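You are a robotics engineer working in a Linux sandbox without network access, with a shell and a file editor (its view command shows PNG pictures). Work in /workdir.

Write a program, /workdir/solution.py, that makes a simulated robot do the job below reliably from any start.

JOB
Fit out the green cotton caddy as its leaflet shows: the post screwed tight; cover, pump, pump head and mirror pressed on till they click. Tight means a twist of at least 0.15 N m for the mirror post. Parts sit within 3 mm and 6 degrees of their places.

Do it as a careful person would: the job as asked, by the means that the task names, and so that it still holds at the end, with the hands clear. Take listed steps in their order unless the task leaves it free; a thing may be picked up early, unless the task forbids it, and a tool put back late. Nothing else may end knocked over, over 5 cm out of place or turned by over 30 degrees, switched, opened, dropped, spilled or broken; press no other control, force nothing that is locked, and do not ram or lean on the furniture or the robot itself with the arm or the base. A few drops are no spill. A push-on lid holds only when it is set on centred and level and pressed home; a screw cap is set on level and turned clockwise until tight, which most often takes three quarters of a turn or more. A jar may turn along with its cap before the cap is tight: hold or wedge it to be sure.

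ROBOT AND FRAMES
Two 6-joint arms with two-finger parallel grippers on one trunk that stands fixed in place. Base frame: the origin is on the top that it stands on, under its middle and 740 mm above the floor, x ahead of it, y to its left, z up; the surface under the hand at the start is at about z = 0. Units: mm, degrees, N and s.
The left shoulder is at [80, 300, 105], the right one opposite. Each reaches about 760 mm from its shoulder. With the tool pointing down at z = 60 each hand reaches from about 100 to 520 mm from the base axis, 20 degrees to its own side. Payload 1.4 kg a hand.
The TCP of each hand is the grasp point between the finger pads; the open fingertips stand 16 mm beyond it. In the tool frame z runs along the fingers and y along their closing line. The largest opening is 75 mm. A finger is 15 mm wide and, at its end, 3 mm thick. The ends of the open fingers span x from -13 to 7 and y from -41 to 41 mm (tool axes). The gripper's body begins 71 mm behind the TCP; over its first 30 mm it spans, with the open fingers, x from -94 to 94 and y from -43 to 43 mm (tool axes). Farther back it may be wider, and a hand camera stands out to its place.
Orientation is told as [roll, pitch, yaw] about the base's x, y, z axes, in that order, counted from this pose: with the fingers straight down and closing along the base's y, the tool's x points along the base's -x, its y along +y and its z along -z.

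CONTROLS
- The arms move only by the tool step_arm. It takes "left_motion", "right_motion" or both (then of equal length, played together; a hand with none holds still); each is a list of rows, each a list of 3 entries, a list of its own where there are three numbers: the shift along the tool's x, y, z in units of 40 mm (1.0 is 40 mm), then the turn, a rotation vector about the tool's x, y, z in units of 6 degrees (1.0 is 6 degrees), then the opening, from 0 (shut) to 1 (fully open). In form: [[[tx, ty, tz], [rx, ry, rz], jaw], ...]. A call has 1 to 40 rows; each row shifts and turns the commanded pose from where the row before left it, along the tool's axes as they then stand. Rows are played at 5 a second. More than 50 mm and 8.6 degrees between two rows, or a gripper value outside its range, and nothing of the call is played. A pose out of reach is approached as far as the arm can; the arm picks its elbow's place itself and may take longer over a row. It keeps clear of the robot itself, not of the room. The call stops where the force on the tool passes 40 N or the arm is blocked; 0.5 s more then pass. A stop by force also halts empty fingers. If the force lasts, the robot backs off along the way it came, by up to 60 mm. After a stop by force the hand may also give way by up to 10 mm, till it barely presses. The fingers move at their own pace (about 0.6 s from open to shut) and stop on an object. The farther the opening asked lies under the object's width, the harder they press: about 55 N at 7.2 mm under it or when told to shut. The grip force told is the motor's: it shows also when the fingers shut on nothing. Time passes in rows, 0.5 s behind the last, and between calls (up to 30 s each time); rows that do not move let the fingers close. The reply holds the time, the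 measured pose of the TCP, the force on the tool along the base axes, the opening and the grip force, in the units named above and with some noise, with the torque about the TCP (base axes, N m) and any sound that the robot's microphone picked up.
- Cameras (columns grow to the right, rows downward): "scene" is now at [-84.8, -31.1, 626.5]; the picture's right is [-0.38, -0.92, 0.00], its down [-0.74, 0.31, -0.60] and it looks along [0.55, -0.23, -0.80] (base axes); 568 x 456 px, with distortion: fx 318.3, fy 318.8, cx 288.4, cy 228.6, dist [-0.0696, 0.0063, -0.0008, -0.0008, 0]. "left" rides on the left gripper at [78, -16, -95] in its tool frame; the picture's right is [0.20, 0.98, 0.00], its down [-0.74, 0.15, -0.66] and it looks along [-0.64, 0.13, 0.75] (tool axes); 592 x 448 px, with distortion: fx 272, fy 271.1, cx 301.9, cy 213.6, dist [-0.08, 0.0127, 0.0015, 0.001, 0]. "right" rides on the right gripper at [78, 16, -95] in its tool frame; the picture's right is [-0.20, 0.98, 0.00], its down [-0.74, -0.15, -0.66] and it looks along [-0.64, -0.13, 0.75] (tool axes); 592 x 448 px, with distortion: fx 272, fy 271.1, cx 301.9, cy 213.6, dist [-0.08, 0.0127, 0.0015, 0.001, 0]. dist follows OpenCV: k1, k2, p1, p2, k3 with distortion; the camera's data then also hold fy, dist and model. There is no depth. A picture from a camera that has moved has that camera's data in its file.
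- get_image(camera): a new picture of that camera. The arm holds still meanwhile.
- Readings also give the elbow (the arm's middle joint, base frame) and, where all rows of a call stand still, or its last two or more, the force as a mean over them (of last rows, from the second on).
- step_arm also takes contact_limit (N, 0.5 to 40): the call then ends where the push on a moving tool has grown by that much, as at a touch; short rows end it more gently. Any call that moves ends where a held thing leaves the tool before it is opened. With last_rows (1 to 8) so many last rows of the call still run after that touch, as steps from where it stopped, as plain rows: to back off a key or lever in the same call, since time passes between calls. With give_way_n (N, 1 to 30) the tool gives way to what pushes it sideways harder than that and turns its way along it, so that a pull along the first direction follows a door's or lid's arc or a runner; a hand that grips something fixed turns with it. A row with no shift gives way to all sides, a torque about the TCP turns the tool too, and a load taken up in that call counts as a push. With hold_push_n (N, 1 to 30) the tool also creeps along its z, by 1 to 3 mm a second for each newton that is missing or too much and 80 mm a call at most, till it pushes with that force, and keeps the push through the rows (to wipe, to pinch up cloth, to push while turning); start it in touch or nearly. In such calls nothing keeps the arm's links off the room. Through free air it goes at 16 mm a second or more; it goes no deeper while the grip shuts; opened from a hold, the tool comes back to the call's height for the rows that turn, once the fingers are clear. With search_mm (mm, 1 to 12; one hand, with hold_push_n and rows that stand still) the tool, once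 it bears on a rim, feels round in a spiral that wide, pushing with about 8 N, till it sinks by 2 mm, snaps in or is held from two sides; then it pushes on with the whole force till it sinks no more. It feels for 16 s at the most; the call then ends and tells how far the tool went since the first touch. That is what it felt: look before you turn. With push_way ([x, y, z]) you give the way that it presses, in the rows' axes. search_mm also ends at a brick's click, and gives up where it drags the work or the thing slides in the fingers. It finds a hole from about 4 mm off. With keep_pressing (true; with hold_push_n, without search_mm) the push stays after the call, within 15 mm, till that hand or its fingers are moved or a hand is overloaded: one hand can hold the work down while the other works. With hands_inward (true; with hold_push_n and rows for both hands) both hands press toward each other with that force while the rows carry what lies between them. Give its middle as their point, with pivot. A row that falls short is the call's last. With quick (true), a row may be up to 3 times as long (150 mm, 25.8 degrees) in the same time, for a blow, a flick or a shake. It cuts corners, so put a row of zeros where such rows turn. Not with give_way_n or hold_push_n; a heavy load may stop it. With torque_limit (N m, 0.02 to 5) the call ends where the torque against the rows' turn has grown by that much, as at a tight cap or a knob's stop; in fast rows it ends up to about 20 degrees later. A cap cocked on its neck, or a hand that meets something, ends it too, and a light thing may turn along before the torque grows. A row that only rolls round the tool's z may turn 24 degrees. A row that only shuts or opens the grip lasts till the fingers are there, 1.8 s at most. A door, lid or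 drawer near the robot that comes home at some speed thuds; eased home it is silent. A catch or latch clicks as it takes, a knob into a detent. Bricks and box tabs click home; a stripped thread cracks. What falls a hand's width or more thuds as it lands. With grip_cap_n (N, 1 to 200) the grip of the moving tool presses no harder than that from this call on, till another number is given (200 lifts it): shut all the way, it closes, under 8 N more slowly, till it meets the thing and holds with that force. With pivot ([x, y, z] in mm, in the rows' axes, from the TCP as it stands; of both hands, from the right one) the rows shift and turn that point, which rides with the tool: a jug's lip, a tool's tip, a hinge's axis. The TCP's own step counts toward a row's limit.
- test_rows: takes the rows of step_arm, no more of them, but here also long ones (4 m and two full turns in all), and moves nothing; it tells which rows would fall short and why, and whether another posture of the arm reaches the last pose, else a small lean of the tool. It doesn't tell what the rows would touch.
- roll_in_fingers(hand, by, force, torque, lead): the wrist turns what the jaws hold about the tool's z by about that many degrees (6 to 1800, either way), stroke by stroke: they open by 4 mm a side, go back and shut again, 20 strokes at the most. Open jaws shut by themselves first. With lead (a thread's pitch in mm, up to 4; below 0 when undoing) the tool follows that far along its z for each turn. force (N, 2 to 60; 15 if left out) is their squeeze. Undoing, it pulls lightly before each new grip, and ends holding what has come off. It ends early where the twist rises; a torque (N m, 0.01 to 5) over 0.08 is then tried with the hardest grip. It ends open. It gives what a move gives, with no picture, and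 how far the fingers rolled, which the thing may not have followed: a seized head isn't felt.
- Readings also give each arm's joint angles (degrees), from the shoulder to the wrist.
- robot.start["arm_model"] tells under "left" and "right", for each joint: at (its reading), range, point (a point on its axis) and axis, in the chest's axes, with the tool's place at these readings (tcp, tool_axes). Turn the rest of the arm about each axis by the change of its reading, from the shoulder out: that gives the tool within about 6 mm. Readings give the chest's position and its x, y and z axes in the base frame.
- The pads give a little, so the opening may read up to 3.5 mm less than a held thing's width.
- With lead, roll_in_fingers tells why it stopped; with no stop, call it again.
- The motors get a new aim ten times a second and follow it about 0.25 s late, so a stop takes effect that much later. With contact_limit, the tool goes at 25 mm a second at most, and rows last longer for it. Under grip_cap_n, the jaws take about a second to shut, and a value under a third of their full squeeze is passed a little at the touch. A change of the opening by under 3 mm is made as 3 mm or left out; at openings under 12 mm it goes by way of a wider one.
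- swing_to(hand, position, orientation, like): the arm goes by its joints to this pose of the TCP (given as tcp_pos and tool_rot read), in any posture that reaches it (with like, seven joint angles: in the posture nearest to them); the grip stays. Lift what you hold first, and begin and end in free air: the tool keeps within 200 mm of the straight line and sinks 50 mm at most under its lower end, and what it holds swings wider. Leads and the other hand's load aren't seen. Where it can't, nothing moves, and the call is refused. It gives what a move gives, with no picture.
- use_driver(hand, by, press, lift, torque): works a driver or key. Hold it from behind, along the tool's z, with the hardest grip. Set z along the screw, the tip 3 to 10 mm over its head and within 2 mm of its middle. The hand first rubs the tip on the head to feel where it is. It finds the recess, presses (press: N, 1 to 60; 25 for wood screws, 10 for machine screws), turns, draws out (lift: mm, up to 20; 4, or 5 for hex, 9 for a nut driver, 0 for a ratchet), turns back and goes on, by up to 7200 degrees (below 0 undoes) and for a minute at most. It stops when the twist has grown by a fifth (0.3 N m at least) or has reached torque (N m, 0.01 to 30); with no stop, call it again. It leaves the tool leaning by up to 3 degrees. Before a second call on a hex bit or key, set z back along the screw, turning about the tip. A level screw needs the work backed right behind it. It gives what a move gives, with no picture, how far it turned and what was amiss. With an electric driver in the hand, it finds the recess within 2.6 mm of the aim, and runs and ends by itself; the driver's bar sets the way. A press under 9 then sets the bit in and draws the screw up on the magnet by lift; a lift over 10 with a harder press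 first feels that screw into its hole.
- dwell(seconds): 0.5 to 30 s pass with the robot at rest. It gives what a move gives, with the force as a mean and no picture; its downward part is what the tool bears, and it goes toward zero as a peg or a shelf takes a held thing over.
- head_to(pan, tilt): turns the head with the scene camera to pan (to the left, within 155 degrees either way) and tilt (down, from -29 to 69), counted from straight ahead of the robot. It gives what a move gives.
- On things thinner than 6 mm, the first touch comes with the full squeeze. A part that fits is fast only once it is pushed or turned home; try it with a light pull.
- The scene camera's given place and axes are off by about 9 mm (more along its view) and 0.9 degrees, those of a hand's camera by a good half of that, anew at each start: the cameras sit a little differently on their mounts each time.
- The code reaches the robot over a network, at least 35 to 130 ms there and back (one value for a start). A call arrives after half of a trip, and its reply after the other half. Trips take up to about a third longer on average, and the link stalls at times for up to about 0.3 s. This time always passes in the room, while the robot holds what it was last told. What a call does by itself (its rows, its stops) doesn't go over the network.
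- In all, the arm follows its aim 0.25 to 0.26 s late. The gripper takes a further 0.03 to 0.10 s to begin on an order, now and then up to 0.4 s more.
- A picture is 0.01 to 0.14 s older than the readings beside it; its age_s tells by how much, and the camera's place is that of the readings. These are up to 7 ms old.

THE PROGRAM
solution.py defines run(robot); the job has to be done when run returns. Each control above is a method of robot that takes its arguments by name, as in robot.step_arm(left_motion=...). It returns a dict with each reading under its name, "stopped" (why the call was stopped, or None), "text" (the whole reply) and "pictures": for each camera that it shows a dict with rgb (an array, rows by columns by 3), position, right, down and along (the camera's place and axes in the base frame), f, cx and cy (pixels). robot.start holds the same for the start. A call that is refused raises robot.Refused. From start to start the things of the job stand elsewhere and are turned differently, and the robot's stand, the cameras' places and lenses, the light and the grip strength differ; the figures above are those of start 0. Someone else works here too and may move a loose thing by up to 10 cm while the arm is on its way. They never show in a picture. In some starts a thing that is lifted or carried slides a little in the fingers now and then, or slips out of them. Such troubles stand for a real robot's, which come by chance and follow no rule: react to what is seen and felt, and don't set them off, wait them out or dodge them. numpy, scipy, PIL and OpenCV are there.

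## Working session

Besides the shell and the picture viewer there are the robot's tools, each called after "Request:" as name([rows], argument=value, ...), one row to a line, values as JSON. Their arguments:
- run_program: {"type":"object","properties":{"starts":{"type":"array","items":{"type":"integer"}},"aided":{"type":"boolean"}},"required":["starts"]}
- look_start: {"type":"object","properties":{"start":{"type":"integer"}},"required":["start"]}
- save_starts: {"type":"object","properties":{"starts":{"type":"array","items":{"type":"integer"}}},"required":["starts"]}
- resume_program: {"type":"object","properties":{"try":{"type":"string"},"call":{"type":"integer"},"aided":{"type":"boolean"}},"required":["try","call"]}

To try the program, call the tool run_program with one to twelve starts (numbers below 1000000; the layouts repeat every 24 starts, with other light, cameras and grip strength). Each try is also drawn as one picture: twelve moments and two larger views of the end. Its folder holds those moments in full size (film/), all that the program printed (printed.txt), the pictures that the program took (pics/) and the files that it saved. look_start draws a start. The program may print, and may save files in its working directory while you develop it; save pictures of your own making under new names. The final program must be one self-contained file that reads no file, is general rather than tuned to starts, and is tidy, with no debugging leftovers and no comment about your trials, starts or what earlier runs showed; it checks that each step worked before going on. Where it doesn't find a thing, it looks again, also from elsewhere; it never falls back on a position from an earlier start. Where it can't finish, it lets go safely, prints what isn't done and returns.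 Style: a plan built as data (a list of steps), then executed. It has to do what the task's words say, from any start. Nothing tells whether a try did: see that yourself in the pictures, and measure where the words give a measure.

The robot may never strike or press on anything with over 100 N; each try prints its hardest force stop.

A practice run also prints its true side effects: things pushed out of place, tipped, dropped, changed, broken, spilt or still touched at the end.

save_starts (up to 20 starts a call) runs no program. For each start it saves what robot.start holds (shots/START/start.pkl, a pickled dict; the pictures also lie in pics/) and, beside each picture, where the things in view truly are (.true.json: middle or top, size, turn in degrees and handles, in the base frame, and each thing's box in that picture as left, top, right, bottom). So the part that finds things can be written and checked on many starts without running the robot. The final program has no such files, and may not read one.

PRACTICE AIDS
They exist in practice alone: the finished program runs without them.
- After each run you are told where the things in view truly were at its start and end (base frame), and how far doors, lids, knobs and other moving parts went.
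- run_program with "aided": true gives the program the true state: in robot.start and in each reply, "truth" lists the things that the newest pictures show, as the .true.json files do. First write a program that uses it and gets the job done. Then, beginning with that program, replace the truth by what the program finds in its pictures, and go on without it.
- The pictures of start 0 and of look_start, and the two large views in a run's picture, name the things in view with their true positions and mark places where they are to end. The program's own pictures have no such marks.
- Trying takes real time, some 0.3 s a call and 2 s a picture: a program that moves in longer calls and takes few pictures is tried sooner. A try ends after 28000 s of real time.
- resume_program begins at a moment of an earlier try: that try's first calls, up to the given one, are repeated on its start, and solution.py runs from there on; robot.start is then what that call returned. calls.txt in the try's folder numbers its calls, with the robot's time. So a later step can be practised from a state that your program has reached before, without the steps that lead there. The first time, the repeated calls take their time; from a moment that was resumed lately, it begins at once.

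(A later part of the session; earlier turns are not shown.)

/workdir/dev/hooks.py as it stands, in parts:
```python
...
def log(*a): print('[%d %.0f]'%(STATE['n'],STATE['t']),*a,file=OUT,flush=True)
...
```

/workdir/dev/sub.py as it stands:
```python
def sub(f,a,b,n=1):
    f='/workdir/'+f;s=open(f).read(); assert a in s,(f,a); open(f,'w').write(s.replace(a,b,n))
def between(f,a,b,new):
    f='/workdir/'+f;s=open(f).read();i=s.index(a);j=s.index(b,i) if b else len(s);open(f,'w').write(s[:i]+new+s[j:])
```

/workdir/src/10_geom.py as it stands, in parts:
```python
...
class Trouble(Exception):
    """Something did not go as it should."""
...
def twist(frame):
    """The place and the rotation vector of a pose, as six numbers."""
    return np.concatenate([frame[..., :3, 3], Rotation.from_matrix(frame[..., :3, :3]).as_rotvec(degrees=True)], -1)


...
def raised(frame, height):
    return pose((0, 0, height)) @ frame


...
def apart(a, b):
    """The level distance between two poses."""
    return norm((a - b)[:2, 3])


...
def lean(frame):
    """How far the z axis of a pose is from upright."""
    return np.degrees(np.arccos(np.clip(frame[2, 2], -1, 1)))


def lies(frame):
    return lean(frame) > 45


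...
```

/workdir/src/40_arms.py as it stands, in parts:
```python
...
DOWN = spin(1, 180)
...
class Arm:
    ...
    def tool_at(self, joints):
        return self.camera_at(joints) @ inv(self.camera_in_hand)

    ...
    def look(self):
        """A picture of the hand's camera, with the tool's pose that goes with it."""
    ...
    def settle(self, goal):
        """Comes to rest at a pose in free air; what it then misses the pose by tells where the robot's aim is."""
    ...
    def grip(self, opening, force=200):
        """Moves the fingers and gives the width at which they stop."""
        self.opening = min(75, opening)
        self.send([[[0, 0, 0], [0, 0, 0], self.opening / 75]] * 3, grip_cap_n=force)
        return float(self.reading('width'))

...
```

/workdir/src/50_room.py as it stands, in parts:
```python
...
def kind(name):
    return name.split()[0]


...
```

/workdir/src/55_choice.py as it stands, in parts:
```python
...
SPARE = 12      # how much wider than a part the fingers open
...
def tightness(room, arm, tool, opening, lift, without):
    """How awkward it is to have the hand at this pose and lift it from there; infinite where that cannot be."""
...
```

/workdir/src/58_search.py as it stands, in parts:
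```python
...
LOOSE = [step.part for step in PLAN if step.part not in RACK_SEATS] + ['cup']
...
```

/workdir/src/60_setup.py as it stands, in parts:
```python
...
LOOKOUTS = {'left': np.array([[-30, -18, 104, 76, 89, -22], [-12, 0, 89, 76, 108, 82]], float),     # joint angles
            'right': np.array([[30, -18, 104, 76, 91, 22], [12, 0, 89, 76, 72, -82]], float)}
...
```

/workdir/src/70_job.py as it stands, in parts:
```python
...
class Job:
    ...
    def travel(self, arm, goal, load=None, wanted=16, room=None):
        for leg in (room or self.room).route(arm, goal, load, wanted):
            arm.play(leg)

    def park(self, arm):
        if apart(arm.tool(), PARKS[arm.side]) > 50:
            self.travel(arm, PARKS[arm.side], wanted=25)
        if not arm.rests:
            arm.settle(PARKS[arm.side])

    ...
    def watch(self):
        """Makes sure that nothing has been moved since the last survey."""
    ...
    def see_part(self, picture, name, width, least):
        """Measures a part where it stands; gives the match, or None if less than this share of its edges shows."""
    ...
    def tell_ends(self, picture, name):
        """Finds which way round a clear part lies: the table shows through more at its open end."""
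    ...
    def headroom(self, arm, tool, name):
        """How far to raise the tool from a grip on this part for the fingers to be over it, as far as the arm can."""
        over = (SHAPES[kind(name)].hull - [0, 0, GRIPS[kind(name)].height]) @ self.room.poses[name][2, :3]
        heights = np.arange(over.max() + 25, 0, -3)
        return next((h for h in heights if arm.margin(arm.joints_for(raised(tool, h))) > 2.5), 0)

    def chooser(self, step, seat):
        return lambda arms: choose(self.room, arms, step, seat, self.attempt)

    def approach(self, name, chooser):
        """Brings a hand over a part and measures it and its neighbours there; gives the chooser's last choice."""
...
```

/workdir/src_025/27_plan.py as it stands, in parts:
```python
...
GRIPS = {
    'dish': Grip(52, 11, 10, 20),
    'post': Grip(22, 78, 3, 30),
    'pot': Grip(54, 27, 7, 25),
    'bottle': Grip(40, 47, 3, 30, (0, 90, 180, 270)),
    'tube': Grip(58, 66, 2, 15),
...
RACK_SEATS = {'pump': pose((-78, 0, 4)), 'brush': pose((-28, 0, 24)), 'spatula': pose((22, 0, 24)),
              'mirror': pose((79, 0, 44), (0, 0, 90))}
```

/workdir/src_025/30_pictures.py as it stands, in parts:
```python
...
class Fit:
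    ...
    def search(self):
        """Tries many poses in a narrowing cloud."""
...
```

Request:
run_program(starts=[54,55,56,57,58,59,60,61,62,63,64,65], aided=true)

```text
start 54: the program ran to its end; ended at 1104 s after 1002 calls; force stops 0; side effects: none; picture: runs/033_start54/film.png
truly, at the start (base frame, mm): caddy base middle [248.0, -52.0, 16.0], turned -96.0 degrees; ring dish middle [420.0, -61.0, 7.0], turned -115.0 degrees; pad tube middle [251.0, 140.0, 39.0], turned -86.0 degrees; bud pot middle [366.0, 41.0, 20.0], turned -76.0 degrees; toner bottle middle [501.0, 185.0, 35.0], turned -67.0 degrees; cotton pad stack middle [150.0, 216.0, 15.0], turned -102.0 degrees; cotton pad stack middle [402.0, 221.0, 15.0], turned -106.0 degrees; cotton bud bundle middle [454.0, 101.0, 36.0], turned -68.0 degrees; tube lid middle [329.0, 142.0, 14.0], turned -84.0 degrees; face brush middle [320.0, -340.0, 78.0], turned -95.0 degrees; cream spatula middle [370.0, -345.0, 68.0], turned -5.0 degrees; mirror post middle [184.0, -247.0, 49.0], turned -103.0 degrees; toner pump middle [270.0, -336.0, 39.0], turned -95.0 degrees; bud cover middle [380.0, -230.0, 27.0], turned -81.0 degrees; pump head middle [424.0, -160.0, 11.0], turned -87.0 degrees; swivel mirror middle [426.0, -350.0, 84.0], turned -95.0 degrees
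truly, at the end (base frame, mm): caddy base middle [248.0, -52.0, 16.0], turned -96.0 degrees; ring dish middle [250.0, -153.0, 25.0], turned -133.0 degrees; pad tube middle [257.0, 44.0, 44.0], turned -97.0 degrees; bud pot middle [250.0, -24.0, 25.0], turned -96.0 degrees; toner bottle middle [244.0, -85.0, 40.0], turned 174.0 degrees; cotton pad stack middle [256.0, 43.0, 54.0], turned -172.0 degrees; cotton pad stack middle [256.0, 44.0, 24.0], turned -144.0 degrees; cotton bud bundle middle [249.0, -25.0, 45.0], turned -101.0 degrees; tube lid middle [256.0, 44.0, 90.0], turned -107.0 degrees; face brush middle [212.0, -128.0, 57.0], turned -38.0 degrees; cream spatula middle [208.0, -163.0, 47.0], turned 84.0 degrees; mirror post middle [251.0, -152.0, 71.0], turned 14.0 degrees; toner pump middle [244.0, -85.0, 58.0], turned -36.0 degrees; bud cover middle [250.0, -24.0, 62.0], turned -37.0 degrees; pump head middle [244.0, -85.0, 94.0], turned -59.0 degrees; swivel mirror middle [251.0, -152.0, 151.0], turned -96.0 degrees
Trying again: the dish has been moved.

start 55: the program ran to its end; ended at 1071 s after 690 calls; force stops 0; side effects: none; picture: runs/033_start55/film.png
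truly, at the start (base frame, mm): caddy base middle [280.0, -47.0, 16.0], turned -93.0 degrees; ring dish middle [385.0, -96.0, 7.0], turned -119.0 degrees; pad tube middle [201.0, 173.0, 39.0], turned -59.0 degrees; bud pot middle [440.0, -2.0, 20.0], turned -96.0 degrees; toner bottle middle [478.0, 171.0, 35.0], turned -71.0 degrees; cotton pad stack middle [295.0, 228.0, 15.0], turned -71.0 degrees; cotton pad stack middle [379.0, 225.0, 15.0], turned -64.0 degrees; cotton bud bundle middle [488.0, 81.0, 36.0], turned -101.0 degrees; tube lid middle [387.0, 109.0, 14.0], turned -124.0 degrees; face brush middle [378.0, -303.0, 78.0], turned -108.0 degrees; cream spatula middle [425.0, -319.0, 68.0], turned -18.0 degrees; mirror post middle [174.0, -223.0, 49.0], turned -109.0 degrees; toner pump middle [330.0, -288.0, 39.0], turned -108.0 degrees; bud cover middle [472.0, -105.0, 27.0], turned -87.0 degrees; pump head middle [381.0, -191.0, 11.0], turned -115.0 degrees; swivel mirror middle [480.0, -336.0, 84.0], turned -108.0 degrees
truly, at the end (base frame, mm): caddy base middle [280.0, -47.0, 16.0], turned -93.0 degrees; ring dish middle [286.0, -147.0, 26.0], turned -103.0 degrees; pad tube middle [285.0, 50.0, 44.0], turned -64.0 degrees; bud pot middle [281.0, -20.0, 25.0], turned -83.0 degrees; toner bottle middle [277.0, -81.0, 40.0], turned 177.0 degrees; cotton pad stack middle [284.0, 50.0, 24.0], turned -101.0 degrees; cotton pad stack middle [284.0, 50.0, 54.0], turned -97.0 degrees; cotton bud bundle middle [281.0, -20.0, 45.0], turned -128.0 degrees; tube lid middle [285.0, 49.0, 90.0], turned -141.0 degrees; face brush middle [247.0, -125.0, 57.0], turned -65.0 degrees; cream spatula middle [245.0, -160.0, 47.0], turned 86.0 degrees; mirror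 post middle [287.0, -147.0, 71.0], turned 6.0 degrees; toner pump middle [277.0, -81.0, 58.0], turned -50.0 degrees; bud cover middle [281.0, -20.0, 62.0], turned -47.0 degrees; pump head middle [277.0, -81.0, 94.0], turned -90.0 degrees; swivel mirror middle [287.0, -147.0, 151.0], turned -93.0 degrees

start 56: the program ran to its end; ended at 1131 s after 1144 calls; force stops 0; side effects: none; picture: runs/033_start56/film.png
truly, at the start (base frame, mm): caddy base middle [237.0, -57.0, 16.0], turned -112.0 degrees; ring dish middle [392.0, -71.0, 7.0], turned -95.0 degrees; pad tube middle [186.0, 138.0, 39.0], turned -67.0 degrees; bud pot middle [379.0, 54.0, 20.0], turned -87.0 degrees; toner bottle middle [479.0, 223.0, 35.0], turned -113.0 degrees; cotton pad stack middle [235.0, 220.0, 15.0], turned -92.0 degrees; cotton pad stack middle [409.0, 145.0, 15.0], turned -104.0 degrees; cotton bud bundle middle [466.0, 77.0, 36.0], turned -93.0 degrees; tube lid middle [288.0, 136.0, 14.0], turned -88.0 degrees; face brush middle [371.0, -329.0, 78.0], turned -70.0 degrees; cream spatula middle [418.0, -312.0, 68.0], turned 20.0 degrees; mirror post middle [250.0, -256.0, 49.0], turned -88.0 degrees; toner pump middle [324.0, -346.0, 39.0], turned -70.0 degrees; bud cover middle [469.0, -61.0, 27.0], turned -94.0 degrees; pump head middle [420.0, -138.0, 11.0], turned -122.0 degrees; swivel mirror middle [471.0, -293.0, 84.0], turned -70.0 degrees
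truly, at the end (base frame, mm): caddy base middle [237.0, -57.0, 16.0], turned -112.0 degrees; ring dish middle [211.0, -153.0, 26.0], turned -72.0 degrees; pad tube middle [274.0, 33.0, 44.0], turned -67.0 degrees; bud pot middle [247.0, -30.0, 25.0], turned -95.0 degrees; toner bottle middle [223.0, -88.0, 40.0], turned -112.0 degrees; cotton pad stack middle [273.0, 34.0, 24.0], turned -119.0 degrees; cotton pad stack middle [273.0, 34.0, 54.0], turned -116.0 degrees; cotton bud bundle middle [248.0, -29.0, 45.0], turned -125.0 degrees; tube lid middle [274.0, 34.0, 90.0], turned -118.0 degrees; face brush middle [181.0, -120.0, 57.0], turned -25.0 degrees; cream spatula middle [168.0, -152.0, 47.0], turned 68.0 degrees; mirror post middle [211.0, -154.0, 71.0], turned 0.0 degrees; toner pump middle [223.0, -88.0, 58.0], turned -41.0 degrees; bud cover middle [247.0, -30.0, 62.0], turned -70.0 degrees; pump head middle [223.0, -88.0, 94.0], turned -96.0 degrees; swivel mirror middle [211.0, -154.0, 151.0], turned -112.0 degrees

start 57: the program ran to its end; ended at 1114 s after 938 calls; force stops 0; side effects: none; picture: runs/033_start57/film.png
truly, at the start (base frame, mm): caddy base middle [289.0, -153.0, 16.0], turned -88.0 degrees; ring dish middle [323.0, -340.0, 7.0], turned -97.0 degrees; pad tube middle [286.0, 49.0, 39.0], turned -88.0 degrees; bud pot middle [451.0, -154.0, 20.0], turned -85.0 degrees; toner bottle middle [452.0, 73.0, 35.0], turned -102.0 degrees; cotton pad stack middle [214.0, 132.0, 15.0], turned -61.0 degrees; cotton pad stack middle [343.0, 137.0, 15.0], turned -99.0 degrees; cotton bud bundle middle [472.0, -50.0, 36.0], turned -85.0 degrees; tube lid middle [373.0, 40.0, 14.0], turned -85.0 degrees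; cream spatula middle [300.0, -434.0, 68.0], turned 6.0 degrees; mirror post middle [226.0, -340.0, 49.0], turned -65.0 degrees; toner pump middle [200.0, -445.0, 39.0], turned -84.0 degrees; bud cover middle [457.0, -229.0, 27.0], turned -93.0 degrees; pump head middle [408.0, -320.0, 11.0], turned -57.0 degrees; swivel mirror middle [356.0, -428.0, 84.0], turned -84.0 degrees; drawer divider middle [411.0, 276.0, 17.0], turned -90.0 degrees
truly, at the end (base frame, mm): caddy base middle [289.0, -153.0, 16.0], turned -88.0 degrees; ring dish middle [304.0, -252.0, 26.0], turned -137.0 degrees; pad tube middle [286.0, -57.0, 44.0], turned -100.0 degrees; bud pot middle [288.0, -126.0, 25.0], turned -97.0 degrees; toner bottle middle [289.0, -188.0, 40.0], turned -178.0 degrees; cotton pad stack middle [286.0, -58.0, 54.0], turned -83.0 degrees; cotton pad stack middle [286.0, -56.0, 24.0], turned -126.0 degrees; cotton bud bundle middle [288.0, -127.0, 45.0], turned -63.0 degrees; tube lid middle [285.0, -57.0, 90.0], turned -104.0 degrees; face brush middle [263.0, -233.0, 57.0], turned 1.0 degrees; cream spatula middle [264.0, -268.0, 47.0], turned 91.0 degrees; mirror post middle [305.0, -252.0, 71.0], turned 33.0 degrees; toner pump middle [289.0, -188.0, 58.0], turned 80.0 degrees; bud cover middle [288.0, -126.0, 62.0], turned -50.0 degrees; pump head middle [289.0, -188.0, 94.0], turned -41.0 degrees; swivel mirror middle [305.0, -252.0, 151.0], turned -89.0 degrees
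Trying again: the hand does not get down to the pads 2.

start 58: the program ran to its end; ended at 1047 s after 741 calls; force stops 0; side effects: none; picture: runs/033_start58/film.png
truly, at the start (base frame, mm): caddy base middle [265.0, -53.0, 16.0], turned -85.0 degrees; ring dish middle [378.0, -96.0, 7.0], turned -89.0 degrees; pad tube middle [226.0, 140.0, 39.0], turned -70.0 degrees; bud pot middle [458.0, -42.0, 20.0], turned -80.0 degrees; toner bottle middle [485.0, 185.0, 35.0], turned -89.0 degrees; cotton pad stack middle [230.0, 244.0, 15.0], turned -82.0 degrees; cotton pad stack middle [318.0, 150.0, 15.0], turned -64.0 degrees; cotton bud bundle middle [413.0, 117.0, 36.0], turned -109.0 degrees; tube lid middle [373.0, 5.0, 14.0], turned -81.0 degrees; face brush middle [364.0, -311.0, 78.0], turned -104.0 degrees; cream spatula middle [412.0, -323.0, 68.0], turned -14.0 degrees; mirror post middle [198.0, -241.0, 49.0], turned -84.0 degrees; toner pump middle [315.0, -300.0, 39.0], turned -104.0 degrees; bud cover middle [468.0, -140.0, 27.0], turned -83.0 degrees; pump head middle [417.0, -220.0, 11.0], turned -79.0 degrees; swivel mirror middle [468.0, -336.0, 84.0], turned -104.0 degrees
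truly, at the end (base frame, mm): caddy base middle [265.0, -53.0, 16.0], turned -85.0 degrees; ring dish middle [286.0, -150.0, 26.0], turned -88.0 degrees; pad tube middle [257.0, 43.0, 44.0], turned -80.0 degrees; bud pot middle [262.0, -25.0, 25.0], turned -61.0 degrees; toner bottle middle [267.0, -87.0, 40.0], turned -175.0 degrees; cotton pad stack middle [257.0, 42.0, 24.0], turned -116.0 degrees; cotton pad stack middle [256.0, 42.0, 54.0], turned -87.0 degrees; cotton bud bundle middle [261.0, -25.0, 45.0], turned -138.0 degrees; tube lid middle [256.0, 43.0, 90.0], turned -60.0 degrees; face brush middle [244.0, -134.0, 57.0], turned -46.0 degrees; cream spatula middle [246.0, -170.0, 47.0], turned 93.0 degrees; mirror post middle [286.0, -151.0, 71.0], turned -45.0 degrees; toner pump middle [267.0, -87.0, 58.0], turned -45.0 degrees; bud cover middle [262.0, -25.0, 62.0], turned -37.0 degrees; pump head middle [267.0, -87.0, 94.0], turned -48.0 degrees; swivel mirror middle [286.0, -151.0, 151.0], turned -86.0 degrees

start 59: the program ran to its end; ended at 1085 s after 707 calls; force stops 0; side effects: none; picture: runs/033_start59/film.png
truly, at the start (base frame, mm): caddy base middle [263.0, -58.0, 16.0], turned -96.0 degrees; ring dish middle [443.0, -67.0, 7.0], turned -60.0 degrees; pad tube middle [195.0, 141.0, 39.0], turned -99.0 degrees; bud pot middle [394.0, 39.0, 20.0], turned -90.0 degrees; toner bottle middle [449.0, 214.0, 35.0], turned -94.0 degrees; cotton pad stack middle [216.0, 260.0, 15.0], turned -103.0 degrees; cotton pad stack middle [367.0, 222.0, 15.0], turned -77.0 degrees; cotton bud bundle middle [472.0, 21.0, 36.0], turned -73.0 degrees; tube lid middle [369.0, 142.0, 14.0], turned -91.0 degrees; face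 brush middle [321.0, -326.0, 78.0], turned -109.0 degrees; cream spatula middle [368.0, -342.0, 68.0], turned -19.0 degrees; mirror post middle [239.0, -225.0, 49.0], turned -91.0 degrees; toner pump middle [274.0, -309.0, 39.0], turned -109.0 degrees; bud cover middle [382.0, -152.0, 27.0], turned -103.0 degrees; pump head middle [474.0, -200.0, 11.0], turned -99.0 degrees; swivel mirror middle [422.0, -361.0, 84.0], turned -109.0 degrees
truly, at the end (base frame, mm): caddy base middle [264.0, -59.0, 16.0], turned -96.0 degrees; ring dish middle [265.0, -159.0, 26.0], turned -25.0 degrees; pad tube middle [275.0, 37.0, 44.0], turned -99.0 degrees; bud pot middle [266.0, -31.0, 25.0], turned -125.0 degrees; toner bottle middle [259.0, -93.0, 40.0], turned 174.0 degrees; cotton pad stack middle [274.0, 37.0, 24.0], turned -93.0 degrees; cotton pad stack middle [275.0, 37.0, 54.0], turned -115.0 degrees; cotton bud bundle middle [266.0, -32.0, 45.0], turned -97.0 degrees; tube lid middle [275.0, 37.0, 90.0], turned -114.0 degrees; face brush middle [226.0, -134.0, 57.0], turned -59.0 degrees; cream spatula middle [223.0, -169.0, 47.0], turned 84.0 degrees; mirror post middle [265.0, -158.0, 71.0], turned -12.0 degrees; toner pump middle [259.0, -93.0, 58.0], turned -45.0 degrees; bud cover middle [266.0, -31.0, 62.0], turned -90.0 degrees; pump head middle [259.0, -93.0, 94.0], turned -67.0 degrees; swivel mirror middle [265.0, -158.0, 151.0], turned -96.0 degrees

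start 60: the program ran to its end; ended at 1108 s after 963 calls; force stops 0; side effects: none; picture: runs/033_start60/film.png
truly, at the start (base frame, mm): caddy base middle [279.0, -57.0, 16.0], turned -97.0 degrees; ring dish middle [452.0, -42.0, 7.0], turned -82.0 degrees; pad tube middle [214.0, 138.0, 39.0], turned -119.0 degrees; bud pot middle [387.0, 45.0, 20.0], turned -90.0 degrees; toner bottle middle [485.0, 163.0, 35.0], turned -71.0 degrees; cotton pad stack middle [226.0, 224.0, 15.0], turned -82.0 degrees; cotton pad stack middle [405.0, 146.0, 15.0], turned -115.0 degrees; cotton bud bundle middle [462.0, 71.0, 36.0], turned -91.0 degrees; tube lid middle [323.0, 136.0, 14.0], turned -88.0 degrees; face brush middle [334.0, -334.0, 78.0], turned -88.0 degrees; cream spatula middle [384.0, -335.0, 68.0], turned 2.0 degrees; mirror post middle [313.0, -254.0, 49.0], turned -68.0 degrees; toner pump middle [284.0, -335.0, 39.0], turned -88.0 degrees; bud cover middle [478.0, -154.0, 27.0], turned -94.0 degrees; pump head middle [473.0, -221.0, 11.0], turned -71.0 degrees; swivel mirror middle [441.0, -331.0, 84.0], turned -88.0 degrees
truly, at the end (base frame, mm): caddy base middle [279.0, -57.0, 16.0], turned -98.0 degrees; ring dish middle [279.0, -156.0, 26.0], turned -81.0 degrees; pad tube middle [291.0, 39.0, 44.0], turned -120.0 degrees; bud pot middle [282.0, -29.0, 25.0], turned -79.0 degrees; toner bottle middle [275.0, -91.0, 40.0], turned 173.0 degrees; cotton pad stack middle [291.0, 39.0, 24.0], turned -105.0 degrees; cotton pad stack middle [290.0, 40.0, 54.0], turned -141.0 degrees; cotton bud bundle middle [282.0, -29.0, 45.0], turned -121.0 degrees; tube lid middle [291.0, 39.0, 90.0], turned -105.0 degrees;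 face brush middle [240.0, -132.0, 57.0], turned -33.0 degrees; cream spatula middle [236.0, -167.0, 47.0], turned 82.0 degrees; mirror post middle [279.0, -157.0, 71.0], turned 18.0 degrees; toner pump middle [275.0, -91.0, 58.0], turned -46.0 degrees; bud cover middle [282.0, -29.0, 62.0], turned -77.0 degrees; pump head middle [275.0, -91.0, 94.0], turned -35.0 degrees; swivel mirror middle [279.0, -157.0, 151.0], turned -98.0 degrees
Trying again: the cover is not where it was.

start 61: the program ran to its end; ended at 1177 s after 1003 calls; force stops 0; side effects: none; picture: runs/033_start61/film.png
truly, at the start (base frame, mm): caddy base middle [254.0, -48.0, 16.0], turned -95.0 degrees; ring dish middle [364.0, -109.0, 7.0], turned -61.0 degrees; pad tube middle [286.0, 141.0, 39.0], turned -93.0 degrees; bud pot middle [440.0, 4.0, 20.0], turned -73.0 degrees; toner bottle middle [483.0, 191.0, 35.0], turned -105.0 degrees; cotton pad stack middle [183.0, 217.0, 15.0], turned -90.0 degrees; cotton pad stack middle [363.0, 234.0, 15.0], turned -87.0 degrees; cotton bud bundle middle [494.0, 123.0, 36.0], turned -75.0 degrees; tube lid middle [386.0, 122.0, 14.0], turned -74.0 degrees; face brush middle [381.0, -304.0, 78.0], turned -71.0 degrees; cream spatula middle [435.0, -305.0, 68.0], turned -3.0 degrees; mirror post middle [348.0, -237.0, 49.0], turned -99.0 degrees; toner pump middle [335.0, -300.0, 39.0], turned -93.0 degrees; bud cover middle [458.0, -86.0, 27.0], turned -105.0 degrees; pump head middle [411.0, -185.0, 11.0], turned -94.0 degrees; swivel mirror middle [492.0, -308.0, 84.0], turned -93.0 degrees
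truly, at the end (base frame, mm): caddy base middle [252.0, -47.0, 16.0], turned -96.0 degrees; ring dish middle [254.0, -147.0, 26.0], turned -56.0 degrees; pad tube middle [263.0, 49.0, 44.0], turned -107.0 degrees; bud pot middle [255.0, -19.0, 25.0], turned -95.0 degrees; toner bottle middle [249.0, -80.0, 40.0], turned 174.0 degrees; cotton pad stack middle [263.0, 49.0, 24.0], turned -47.0 degrees; cotton pad stack middle [262.0, 49.0, 54.0], turned -128.0 degrees; cotton bud bundle middle [255.0, -18.0, 45.0], turned -113.0 degrees; tube lid middle [262.0, 49.0, 90.0], turned -97.0 degrees; face brush middle [216.0, -123.0, 57.0], turned -21.0 degrees; cream spatula middle [212.0, -157.0, 47.0], turned 84.0 degrees; mirror post middle [254.0, -147.0, 71.0], turned -31.0 degrees; toner pump middle [249.0, -80.0, 58.0], turned -29.0 degrees; bud cover middle [255.0, -19.0, 62.0], turned -71.0 degrees; pump head middle [249.0, -80.0, 94.0], turned -62.0 degrees; swivel mirror middle [254.0, -147.0, 151.0], turned -96.0 degrees

start 62: the program ran to its end; ended at 1141 s after 1524 calls; force stops 0; side effects: none; picture: runs/033_start62/film.png
truly, at the start (base frame, mm): caddy base middle [246.0, -49.0, 16.0], turned -88.0 degrees; ring dish middle [390.0, -130.0, 7.0], turned -84.0 degrees; pad tube middle [287.0, 137.0, 39.0], turned -94.0 degrees; bud pot middle [431.0, 14.0, 20.0], turned -91.0 degrees; toner bottle middle [478.0, 169.0, 35.0], turned -124.0 degrees; cotton pad stack middle [180.0, 242.0, 15.0], turned -61.0 degrees; cotton pad stack middle [279.0, 239.0, 15.0], turned -102.0 degrees; cotton bud bundle middle [483.0, 95.0, 36.0], turned -97.0 degrees; tube lid middle [382.0, 135.0, 14.0], turned -95.0 degrees;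 face brush middle [275.0, -333.0, 78.0], turned -75.0 degrees; cream spatula middle [323.0, -320.0, 68.0], turned 15.0 degrees; mirror post middle [322.0, -242.0, 49.0], turned -61.0 degrees; toner pump middle [227.0, -346.0, 39.0], turned -75.0 degrees; bud cover middle [475.0, -66.0, 27.0], turned -75.0 degrees; pump head middle [396.0, -209.0, 11.0], turned -57.0 degrees; swivel mirror middle [378.0, -305.0, 84.0], turned -75.0 degrees
truly, at the end (base frame, mm): caddy base middle [246.0, -49.0, 16.0], turned -88.0 degrees; ring dish middle [263.0, -147.0, 26.0], turned -75.0 degrees; pad tube middle [242.0, 48.0, 44.0], turned -112.0 degrees; bud pot middle [245.0, -21.0, 25.0], turned -113.0 degrees; toner bottle middle [247.0, -84.0, 40.0], turned -178.0 degrees; cotton pad stack middle [242.0, 48.0, 24.0], turned -150.0 degrees; cotton pad stack middle [242.0, 49.0, 54.0], turned -111.0 degrees; cotton bud bundle middle [244.0, -20.0, 45.0], turned -130.0 degrees; tube lid middle [241.0, 48.0, 90.0], turned -122.0 degrees; face brush middle [222.0, -130.0, 57.0], turned -18.0 degrees; cream spatula middle [223.0, -164.0, 47.0], turned 93.0 degrees; mirror post middle [263.0, -147.0, 71.0], turned 33.0 degrees; toner pump middle [247.0, -84.0, 58.0], turned 92.0 degrees; bud cover middle [245.0, -21.0, 62.0], turned -32.0 degrees; pump head middle [247.0, -84.0, 94.0], turned -22.0 degrees; swivel mirror middle [263.0, -147.0, 151.0], turned -87.0 degrees

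start 63: the program ran to its end; ended at 1522 s after 2535 calls; force stops 0; side effects: none; picture: runs/033_start63/film.png
truly, at the start (base frame, mm): caddy base middle [263.0, -158.0, 16.0], turned -76.0 degrees; ring dish middle [389.0, -177.0, 7.0], turned -70.0 degrees; pad tube middle [192.0, 52.0, 39.0], turned -121.0 degrees; bud pot middle [471.0, -113.0, 20.0], turned -99.0 degrees; toner bottle middle [437.0, 106.0, 35.0], turned -103.0 degrees; cotton pad stack middle [188.0, 143.0, 15.0], turned -65.0 degrees; cotton pad stack middle [293.0, 132.0, 15.0], turned -85.0 degrees; cotton bud bundle middle [473.0, 32.0, 36.0], turned -86.0 degrees; tube lid middle [335.0, 37.0, 14.0], turned -99.0 degrees; cream spatula middle [313.0, -395.0, 68.0], turned 10.0 degrees; mirror post middle [300.0, -327.0, 49.0], turned -90.0 degrees; bud cover middle [459.0, -253.0, 27.0], turned -90.0 degrees; pump head middle [455.0, -332.0, 11.0], turned -112.0 degrees; swivel mirror middle [369.0, -385.0, 84.0], turned -80.0 degrees; drawer divider middle [411.0, 276.0, 17.0], turned -90.0 degrees; drawer divider middle [455.0, 276.0, 17.0], turned -90.0 degrees
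truly, at the end (base frame, mm): caddy base middle [263.0, -158.0, 16.0], turned -76.0 degrees; ring dish middle [298.0, -251.0, 26.0], turned -79.0 degrees; pad tube middle [239.0, -63.0, 44.0], turned -138.0 degrees; bud pot middle [256.0, -130.0, 25.0], turned -84.0 degrees; toner bottle middle [270.0, -191.0, 40.0], turned -166.0 degrees; cotton pad stack middle [240.0, -63.0, 24.0], turned -86.0 degrees; cotton pad stack middle [239.0, -64.0, 54.0], turned -93.0 degrees; cotton bud bundle middle [255.0, -130.0, 45.0], turned -119.0 degrees; tube lid middle [238.0, -64.0, 90.0], turned -120.0 degrees; face brush middle [254.0, -242.0, 57.0], turned 8.0 degrees; cream spatula middle [262.0, -274.0, 47.0], turned -76.0 degrees; mirror post middle [299.0, -251.0, 71.0], turned -27.0 degrees; toner pump middle [270.0, -191.0, 58.0], turned 72.0 degrees; bud cover middle [256.0, -130.0, 62.0], turned -26.0 degrees; pump head middle [270.0, -191.0, 94.0], turned -65.0 degrees; swivel mirror middle [299.0, -251.0, 151.0], turned -76.0 degrees
Trying again: the pads 2 is seen differently from each side.
Trying again: the pads 2 is seen differently from each side.

start 64: the program ran to its end; ended at 1157 s after 1666 calls; force stops 0; side effects: none; picture: runs/033_start64/film.png
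truly, at the start (base frame, mm): caddy base middle [229.0, -49.0, 16.0], turned -111.0 degrees; ring dish middle [385.0, -65.0, 7.0], turned -88.0 degrees; pad tube middle [290.0, 140.0, 39.0], turned -90.0 degrees; bud pot middle [474.0, 0.0, 20.0], turned -101.0 degrees; toner bottle middle [460.0, 173.0, 35.0], turned -124.0 degrees; cotton pad stack middle [207.0, 172.0, 15.0], turned -68.0 degrees; cotton pad stack middle [374.0, 223.0, 15.0], turned -86.0 degrees; cotton bud bundle middle [486.0, 107.0, 36.0], turned -98.0 degrees; tube lid middle [378.0, 107.0, 14.0], turned -85.0 degrees; face brush middle [308.0, -335.0, 78.0], turned -83.0 degrees; cream spatula middle [358.0, -329.0, 68.0], turned 7.0 degrees; mirror post middle [394.0, -240.0, 49.0], turned -117.0 degrees; toner pump middle [258.0, -341.0, 39.0], turned -83.0 degrees; bud cover middle [415.0, -148.0, 27.0], turned -112.0 degrees; pump head middle [460.0, -233.0, 11.0], turned -121.0 degrees; swivel mirror middle [414.0, -322.0, 84.0], turned -83.0 degrees
truly, at the end (base frame, mm): caddy base middle [228.0, -49.0, 16.0], turned -111.0 degrees; ring dish middle [205.0, -147.0, 26.0], turned -91.0 degrees; pad tube middle [261.0, 41.0, 44.0], turned -108.0 degrees; bud pot middle [238.0, -24.0, 25.0], turned -127.0 degrees; toner bottle middle [216.0, -82.0, 40.0], turned 159.0 degrees; cotton pad stack middle [261.0, 42.0, 24.0], turned -64.0 degrees; cotton pad stack middle [260.0, 42.0, 54.0], turned -125.0 degrees; cotton bud bundle middle [237.0, -23.0, 45.0], turned -137.0 degrees; tube lid middle [261.0, 42.0, 90.0], turned -107.0 degrees; face brush middle [174.0, -114.0, 57.0], turned -30.0 degrees; cream spatula middle [162.0, -147.0, 47.0], turned 69.0 degrees; mirror post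 middle [205.0, -147.0, 71.0], turned -18.0 degrees; toner pump middle [216.0, -82.0, 58.0], turned -31.0 degrees; bud cover middle [238.0, -24.0, 62.0], turned -77.0 degrees; pump head middle [216.0, -82.0, 94.0], turned -76.0 degrees; swivel mirror middle [205.0, -147.0, 151.0], turned -111.0 degrees

start 65: the program ran to its end; ended at 1117 s after 682 calls; force stops 0; side effects: none; picture: runs/033_start65/film.png
truly, at the start (base frame, mm): caddy base middle [292.0, -55.0, 16.0], turned -91.0 degrees; ring dish middle [381.0, -76.0, 7.0], turned -83.0 degrees; pad tube middle [189.0, 78.0, 39.0], turned -85.0 degrees; bud pot middle [465.0, -6.0, 20.0], turned -61.0 degrees; toner bottle middle [538.0, 151.0, 35.0], turned -87.0 degrees; cotton pad stack middle [211.0, 262.0, 15.0], turned -58.0 degrees; cotton pad stack middle [456.0, 221.0, 15.0], turned -122.0 degrees; cotton bud bundle middle [475.0, 112.0, 36.0], turned -106.0 degrees; tube lid middle [386.0, 113.0, 14.0], turned -88.0 degrees; face brush middle [365.0, -324.0, 78.0], turned -70.0 degrees; cream spatula middle [412.0, -306.0, 68.0], turned 20.0 degrees; mirror post middle [236.0, -239.0, 49.0], turned -118.0 degrees; toner pump middle [318.0, -341.0, 39.0], turned -70.0 degrees; bud cover middle [479.0, -140.0, 27.0], turned -110.0 degrees; pump head middle [388.0, -181.0, 11.0], turned -108.0 degrees; swivel mirror middle [466.0, -286.0, 84.0], turned -70.0 degrees
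truly, at the end (base frame, mm): caddy base middle [292.0, -56.0, 16.0], turned -91.0 degrees; ring dish middle [302.0, -156.0, 25.0], turned -87.0 degrees; pad tube middle [293.0, 41.0, 44.0], turned -73.0 degrees; bud pot middle [292.0, -28.0, 25.0], turned -74.0 degrees; toner bottle middle [291.0, -90.0, 40.0], turned 179.0 degrees; cotton pad stack middle [291.0, 42.0, 24.0], turned -47.0 degrees; cotton pad stack middle [294.0, 41.0, 54.0], turned -160.0 degrees; cotton bud bundle middle [291.0, -27.0, 45.0], turned -136.0 degrees; tube lid middle [292.0, 41.0, 90.0], turned -106.0 degrees; face brush middle [262.0, -134.0, 57.0], turned -25.0 degrees; cream spatula middle [261.0, -169.0, 47.0], turned 89.0 degrees; mirror post middle [303.0, -155.0, 71.0], turned -49.0 degrees; toner pump middle [291.0, -90.0, 58.0], turned -49.0 degrees; bud cover middle [292.0, -28.0, 62.0], turned -67.0 degrees; pump head middle [291.0, -90.0, 94.0], turned -100.0 degrees; swivel mirror middle [303.0, -155.0, 151.0], turned -91.0 degrees
Trying again: the pot has been moved.
```

```bash
cd /workdir; grep -B14 -m1 "TROUBLE" runs/033_start57/out.txt | cut -c1-170; echo; grep -B7 -m1 "TROUBLE" runs/033_start60/out.txt | cut -c1-170; echo;  grep -B16 -m1 "TROUBLE" runs/033_start63/out.txt | grep -v "part \(lid\|cup\)" | cut -c1-170; grep "STEP pads 2\|replan pads 2" runs/033_start63/out.txt | tail -8 | cut -c1-100
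```

```text
[355 640]   seated [-0.4  0.1 -1.2 -0.6 -0.2 -0. ] [0.78, 0.93, 0.0, 77.0, 0.69]
[355 640]   true [(array([-287.4,  -65. ,    0. ]), 0), (array([-97. ,   0.4,   9. ]), 0)]
[355 640] SNAP 6
[355 640] STEP pads 2 right tilt 5 cost 4.6 goal [283.4 -68.7  39. ] 0
[363 661]   part cup [ 3.2 -2.  -0.2  0.   0.   0. ] [0.44, 0.73, 0.0, 68.0, 0.58]
[363 661]   part pads 2 [ 1.8 -1.  -0.2  0.   0.   0. ] [0.87, 1.0, 0.0, 147.0, 1.0]
[363 661]  replan pads 2 right tilt 5 cost 4.5 goal [283.4 -68.7  39. ] 0
[365 666]   part pads 2 [0.5 0.3 0.3 0.  0.  0. ] [0.87, 1.0, 0.0, 163.0, 1.0]
[367 668]   part pads 2 [-0.2  0.5  0.2  0.   0.   0. ] [0.81, 0.98, 0.0, 178.0, 1.0]
[367 668]   grasp off [ 1.6 -3.3 -0.1  0.2  0.4  0.2]
[369 669]   part pads 2 [-1.2  0.   0.   0.   0.   0. ] [0.84, 1.0, 0.0, 176.0, 1.0]
[369 669]   grasp off [-1.4 -2.9 -3.4 -0.1 -0.2  0.4]
[371 670]   part pads 2 [-1.   0.6  0.1  0.   0.   0. ] [0.79, 0.98, 0.0, 178.0, 1.0]
[371 670]   grasp off [ 2.8 -2.4  5.6 -0.   0.6  0.2]
[371 670] TROUBLE the hand does not get down to the pads 2

[446 806]   low [1.3 0.4 0.7]
[449 810]   true [(array([34.5, -1.2, 24. ]), 0)]
[449 810] SNAP 9
[449 810] STEP cover right tilt 10 cost 2.3 goal [257.1 -27.6  35. ] 0
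[455 817]   part head [ 0.3  0.3 -0.3  0.   0.   0. ] [0.54, 0.82, 0.0, 79.0, 1.0]
[455 817]   part cover [ 3.8 -2.2 -0.1  0.   0.   0. ] [0.2, 0.33, 0.66, 174.0, 1.0]
[455 817]   part cover [10.3 19.6  0.1  0.   0.   0. ] [0.35, 0.38, 0.61, 158.0, 0.93]
[455 817] TROUBLE the cover is not where it was

[351 720] STEP pads 2 left tilt 10 cost 4.7 goal [243.4 -58.4  39. ] 0
[359 764]   part pads 2 [ 2.2 -3.4 -0.4  0.   0.   0. ] [0.83, 0.97, 0.0, 146.0, 1.0]
[359 764]  replan pads 2 left tilt 10 cost 4.7 goal [243.4 -58.4  39. ] 0
[365 783]   part pads 2 [ 1.1  1.6 -0.5  0.   0.   0. ] [0.85, 1.0, 0.0, 146.0, 1.0]
[365 783]  replan pads 2 left tilt 10 cost 4.7 goal [243.4 -58.4  39. ] 0
[371 804]   part pads 2 [-1.4 -1.5 -0.5  0.   0.   0. ] [0.82, 0.97, 0.0, 147.0, 1.0]
[371 804]  replan pads 2 left tilt 10 cost 4.7 goal [243.4 -58.4  39. ] 0
[377 824]   part pads 2 [ 1.5  1.4 -0.6  0.   0.   0. ] [0.87, 1.0, 0.0, 147.0, 1.0]
[377 824] TROUBLE the pads 2 is seen differently from each side
[371 804]  replan pads 2 left tilt 10 cost 4.7 goal [243.4 -58.4  39. ] 0
[381 832] STEP pads 2 left tilt 5 cost 5.1 goal [243.4 -58.4  39. ] 0
[385 877]  replan pads 2 left tilt 10 cost 5.2 goal [243.4 -58.4  39. ] 0
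[390 896]  replan pads 2 left tilt 10 cost 5.2 goal [243.4 -58.4  39. ] 0
[395 916]  replan pads 2 left tilt 10 cost 5.2 goal [243.4 -58.4  39. ] 0
[407 952] STEP pads 2 left tilt 10 cost 5.2 goal [243.4 -58.4  39. ] 0
[415 1008]  replan pads 2 left tilt 10 cost 5.2 goal [243.4 -58.4  39. ] 0
[420 1027]  replan pads 2 left tilt 10 cost 5.2 goal [243.4 -58.4  39. ] 0
```

```bash
cd /workdir; cat > /tmp/e.py <<'E'
exec(open('/workdir/dev/sub.py').read())
J='src/70_job.py'
between(J,"    def approach(self, name, chooser):","    def grasp(self",'''    def approach(self, name, chooser):
        """Brings a hand over a part, and chooses anew while what it sees there differs much; gives the last choice."""
        poses, opening, arm = self.room.poses, GRIPS[kind(name)].width + SPARE, None
        for _ in range(4):
            choice = chooser([arm]) or chooser([arm.twin]) if arm else chooser(self.arms.values())
            if choice is None:
                self.misses.append((name, poses[name]))
                raise Trouble('no hand can bring the %s to its place' % name)
            log('STEP' if arm is None else ' replan', name, choice.arm.side, 'tilt', round(lean(choice.grasp @ DOWN)), 'cost', round(choice.cost, 1), 'goal', choice.goal[:3, 3], round(lean(choice.goal)))
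            arm, planned = choice.arm, poses[name] @ choice.grasp
            bearable = tightness(self.room, arm, planned, opening, 20, [name]) + 1
            self.park(arm.twin)
            for lookout in arm.tool_at(LOOKOUTS[arm.side]) if arm.rests < 3 else ():
                self.travel(arm, lookout, wanted=40)
                arm.settle(lookout)
            arm.grip(opening)
            self.travel(arm, raised(planned, self.headroom(arm, planned, name)))
            self.look_over(arm, name)
            grasp = poses[name] @ choice.grasp
            if apart(grasp, planned) < 8 and norm(twist(inv(planned) @ grasp)[3:]) < 8:
                if tightness(self.room, arm, grasp, opening, 20, [name]) < bearable:
                    return choice
        raise Trouble('the %s is seen differently from each side' % name)

    def look_over(self, arm, name):
        """Measures the part under a hand, and its neighbours."""
        poses = self.room.poses
        if not self.attempt:
            self.watch()
        picture = arm.look()
        for other in LOOSE + list(RACK_SEATS):
            if other in poses and other not in self.fitted + [name] and apart(poses[other], poses[name]) < 120:
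                self.see_part(picture, other, 3, .5)
        if not (self.see_part(picture, name, 5, .36) or self.see_part(picture, name, 12, .45)):
            if name not in self.fitted:
                self.misses.append((name, poses.pop(name)))
            raise Trouble('the %s is not where it was' % name)
        if name in ('tube', 'cover') and lies(poses[name]):
            self.tell_ends(picture, name)

''')
E
python /tmp/e.py; cd dev; cat > q.py <<'E'
import re,glob,collections,numpy as np
D=collections.defaultdict(list)
for r in glob.glob('/workdir/runs/0[23]*_start*'):
    try:L=open(r+'/out.txt').read().split('\n')
    except:continue
    cur=None
    for i,l in enumerate(L):
        m=re.search(r'STEP (.*) (left|right) tilt',l)
        if m:cur=m[1];continue
        m=re.search(r'  part (.*?) \[(.*?)\] \[(.*?)\]',l)
        if m and m[1]==cur:
            D[cur.split()[0]].append((float(m[3].split(',')[0]),float(m[3].split(',')[1]),r[-11:]));cur=None
for k,v in D.items():print(k,len(v),[(a,b,c[:3]+c[-2:]) for a,b,c in sorted(v)[:7]])
E
python q.py
```

```text
dish 67 [(0.61, 0.86, '03360'), (0.62, 0.74, '02429'), (0.62, 0.92, '02541'), (0.62, 0.93, '02941'), (0.63, 0.81, '02424'), (0.63, 0.81, '02924'), (0.63, 0.81, '03124')]
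post 75 [(0.52, 0.98, '02537'), (0.55, 1.0, '02427'), (0.55, 1.0, '02941'), (0.56, 0.99, '/02t4'), (0.56, 0.99, '02836'), (0.56, 1.0, '02836'), (0.56, 1.0, '02924')]
pot 73 [(0.11, 0.19, '02018'), (0.23, 0.0, '/02t8'), (0.5, 0.71, '02424'), (0.5, 0.73, '03124'), (0.51, 0.9, '/02t3'), (0.52, 0.88, '03357'), (0.53, 0.64, '02427')]
bottle 81 [(0.06, 0.0, '02542'), (0.21, 0.67, '02538'), (0.22, 0.7, '02538'), (0.41, 0.88, '03357'), (0.44, 0.83, '/02t3'), (0.45, 0.85, '02540'), (0.45, 0.87, '02017')]
tube 78 [(0.11, 0.29, '03124'), (0.31, 1.0, '02534'), (0.32, 1.0, '02534'), (0.37, 1.0, '02534'), (0.37, 1.0, '02534'), (0.39, 1.0, '02534'), (0.57, 0.92, '02539')]
pads 132 [(0.03, 0.0, '02014'), (0.21, 0.8, '02016'), (0.26, 0.96, '/02t0'), (0.29, 0.97, '/02t0'), (0.41, 0.0, '03365'), (0.54, 0.49, '03152'), (0.74, 0.89, '02430')]
bundle 64 [(0.35, 0.73, '02938'), (0.42, 0.71, '03152'), (0.43, 0.65, '03362'), (0.43, 0.72, '02114'), (0.45, 0.41, '02549'), (0.45, 0.45, '02425'), (0.45, 0.64, '03365')]
pump 62 [(0.52, 0.74, '02543'), (0.57, 0.8, '03360'), (0.58, 0.52, '03365'), (0.58, 0.7, '02018'), (0.59, 0.66, '02542'), (0.59, 0.82, '02019'), (0.61, 0.88, '03152')]
cover 64 [(0.19, 0.11, '02015'), (0.2, 0.33, '03360'), (0.55, 0.97, '02012'), (0.58, 0.99, '/02t3'), (0.59, 0.99, '02427'), (0.61, 0.93, '02536'), (0.62, 0.98, '02541')]
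head 61 [(0.47, 0.81, '02549'), (0.52, 0.8, '02425'), (0.52, 0.82, '02542'), (0.52, 0.82, '03360'), (0.55, 0.79, '02019'), (0.56, 0.8, '03124'), (0.56, 0.81, '02536')]
lid 61 [(0.62, 0.96, '02016'), (0.64, 0.93, '03152'), (0.64, 0.95, '02549'), (0.65, 0.92, '02018'), (0.65, 0.96, '02424'), (0.65, 0.96, '02542'), (0.66, 0.95, '03124')]
spatula 74 [(0.15, 0.0, '/02t0'), (0.17, 0.0, '/02t0'), (0.49, 0.94, '03355'), (0.56, 0.95, '02013'), (0.6, 0.99, '03365'), (0.62, 0.96, '02431'), (0.63, 0.97, '02548')]
brush 59 [(0.55, 0.53, '02542'), (0.6, 0.62, '03359'), (0.6, 0.69, '03355'), (0.61, 0.67, '02018'), (0.61, 0.76, '03360'), (0.62, 0.62, '03365'), (0.62, 0.66, '03361')]
mirror 58 [(0.38, 0.36, '02017'), (0.39, 0.35, '03360'), (0.39, 0.36, '03357'), (0.39, 0.37, '02537'), (0.4, 0.32, '03356'), (0.41, 0.29, '02549'), (0.41, 0.33, '02541')]
```

```bash
cd /workdir; grep -n "part pads . .*\[0.41, 0.0" -B3 -A6 runs/033_start65/out.txt | cut -c1-170;  grep -n "part pads . .*\[0.54, 0.49" -B3 -A6 runs/031_start52/out.txt | cut -c1-170
```

```text
157-[320 645] SNAP 5
158-[320 645] STEP pads 1 left tilt 5 cost 4.9 goal [293.   43.5   9. ] 0
159-[326 656]   part cup [-0.2 -1.5 -0.2  0.   0.   0. ] [0.22, 0.14, 0.01, 111.0, 0.79]
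160:[326 656]   part pads 1 [ 1.7 -0.7 -0.3  0.   0.   0. ] [0.41, 0.0, 0.03, 160.0, 1.0]
161-[326 656]  replan pads 1 left tilt 5 cost 4.8 goal [293.   43.5   9. ] 0
162:[328 663]   part pads 1 [ 0.2 -0.1 -0.3  0.   0.   0. ] [0.41, 0.0, 0.02, 172.0, 1.0]
163:[330 665]   part pads 1 [ 0.   0.1 -0.5  0.   0.   0. ] [0.41, 0.0, 0.01, 178.0, 1.0]
164-[330 665]   grasp off [ 1.5 -0.9 -2.4  0.1  0.2 -0.2]
165-[332 666]   part pads 1 [-0.3 -0.7 -0.4  0.   0.   0. ] [0.4, 0.0, 0.04, 178.0, 1.0]
166-[332 666]   grasp off [0.3 0.  0.2 0.1 0.4 0.1]
167-[335 671]   width 49.2 7.5
168-[337 672]   held [-0.5 -0.3  1.3  0.   0.2 -0. ] [0.42, 0.0] wide [-0.3 -0.3  1.6  0.1  0.1 -0. ] 0.43 49.2
169-[340 678]   held [-0.5 -0.3  1.3  0.3  0.3 -0. ] [0.66, 0.8] wide [-0.3 -0.3  1.6  0.3  0.2 -0. ] 0.67 49.2
155-[317 601] SNAP 5
156-[317 601] STEP pads 1 left tilt 5 cost 3.9 goal [254.   47.4   9. ] 0
157-[323 619]   part cup [ 0.2 -3.4 -0.3  0.   0.   0. ] [0.23, 0.72, 0.03, 107.0, 0.79]
158:[323 619]   part pads 1 [ 0.8 -0.3 -0.4  0.   0.   0. ] [0.54, 0.49, 0.0, 154.0, 1.0]
159-[323 619]  replan pads 1 left tilt 5 cost 3.9 goal [254.   47.4   9. ] 0
160-[325 633]   part pads 1 [-0.   0.6 -0.4  0.   0.   0. ] [0.42, 0.17, 0.0, 165.0, 1.0]
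161-[327 634]   part pads 1 [ 0.5 -0.4 -0.7  0.   0.   0. ] [0.46, 0.29, 0.0, 178.0, 1.0]
162-[327 634]   grasp off [ 0.7  1.2  1.4  0.1  0.1 -0.1]
163-[330 639]   width 49.0 7.5
164-[332 640]   held [-0.3 -0.4  0.1 -0.2 -0.   0. ] [0.51, 0.48] wide [-0.3 -0.4  0.1 -0.2 -0.  -0. ] 0.51 49.0
```

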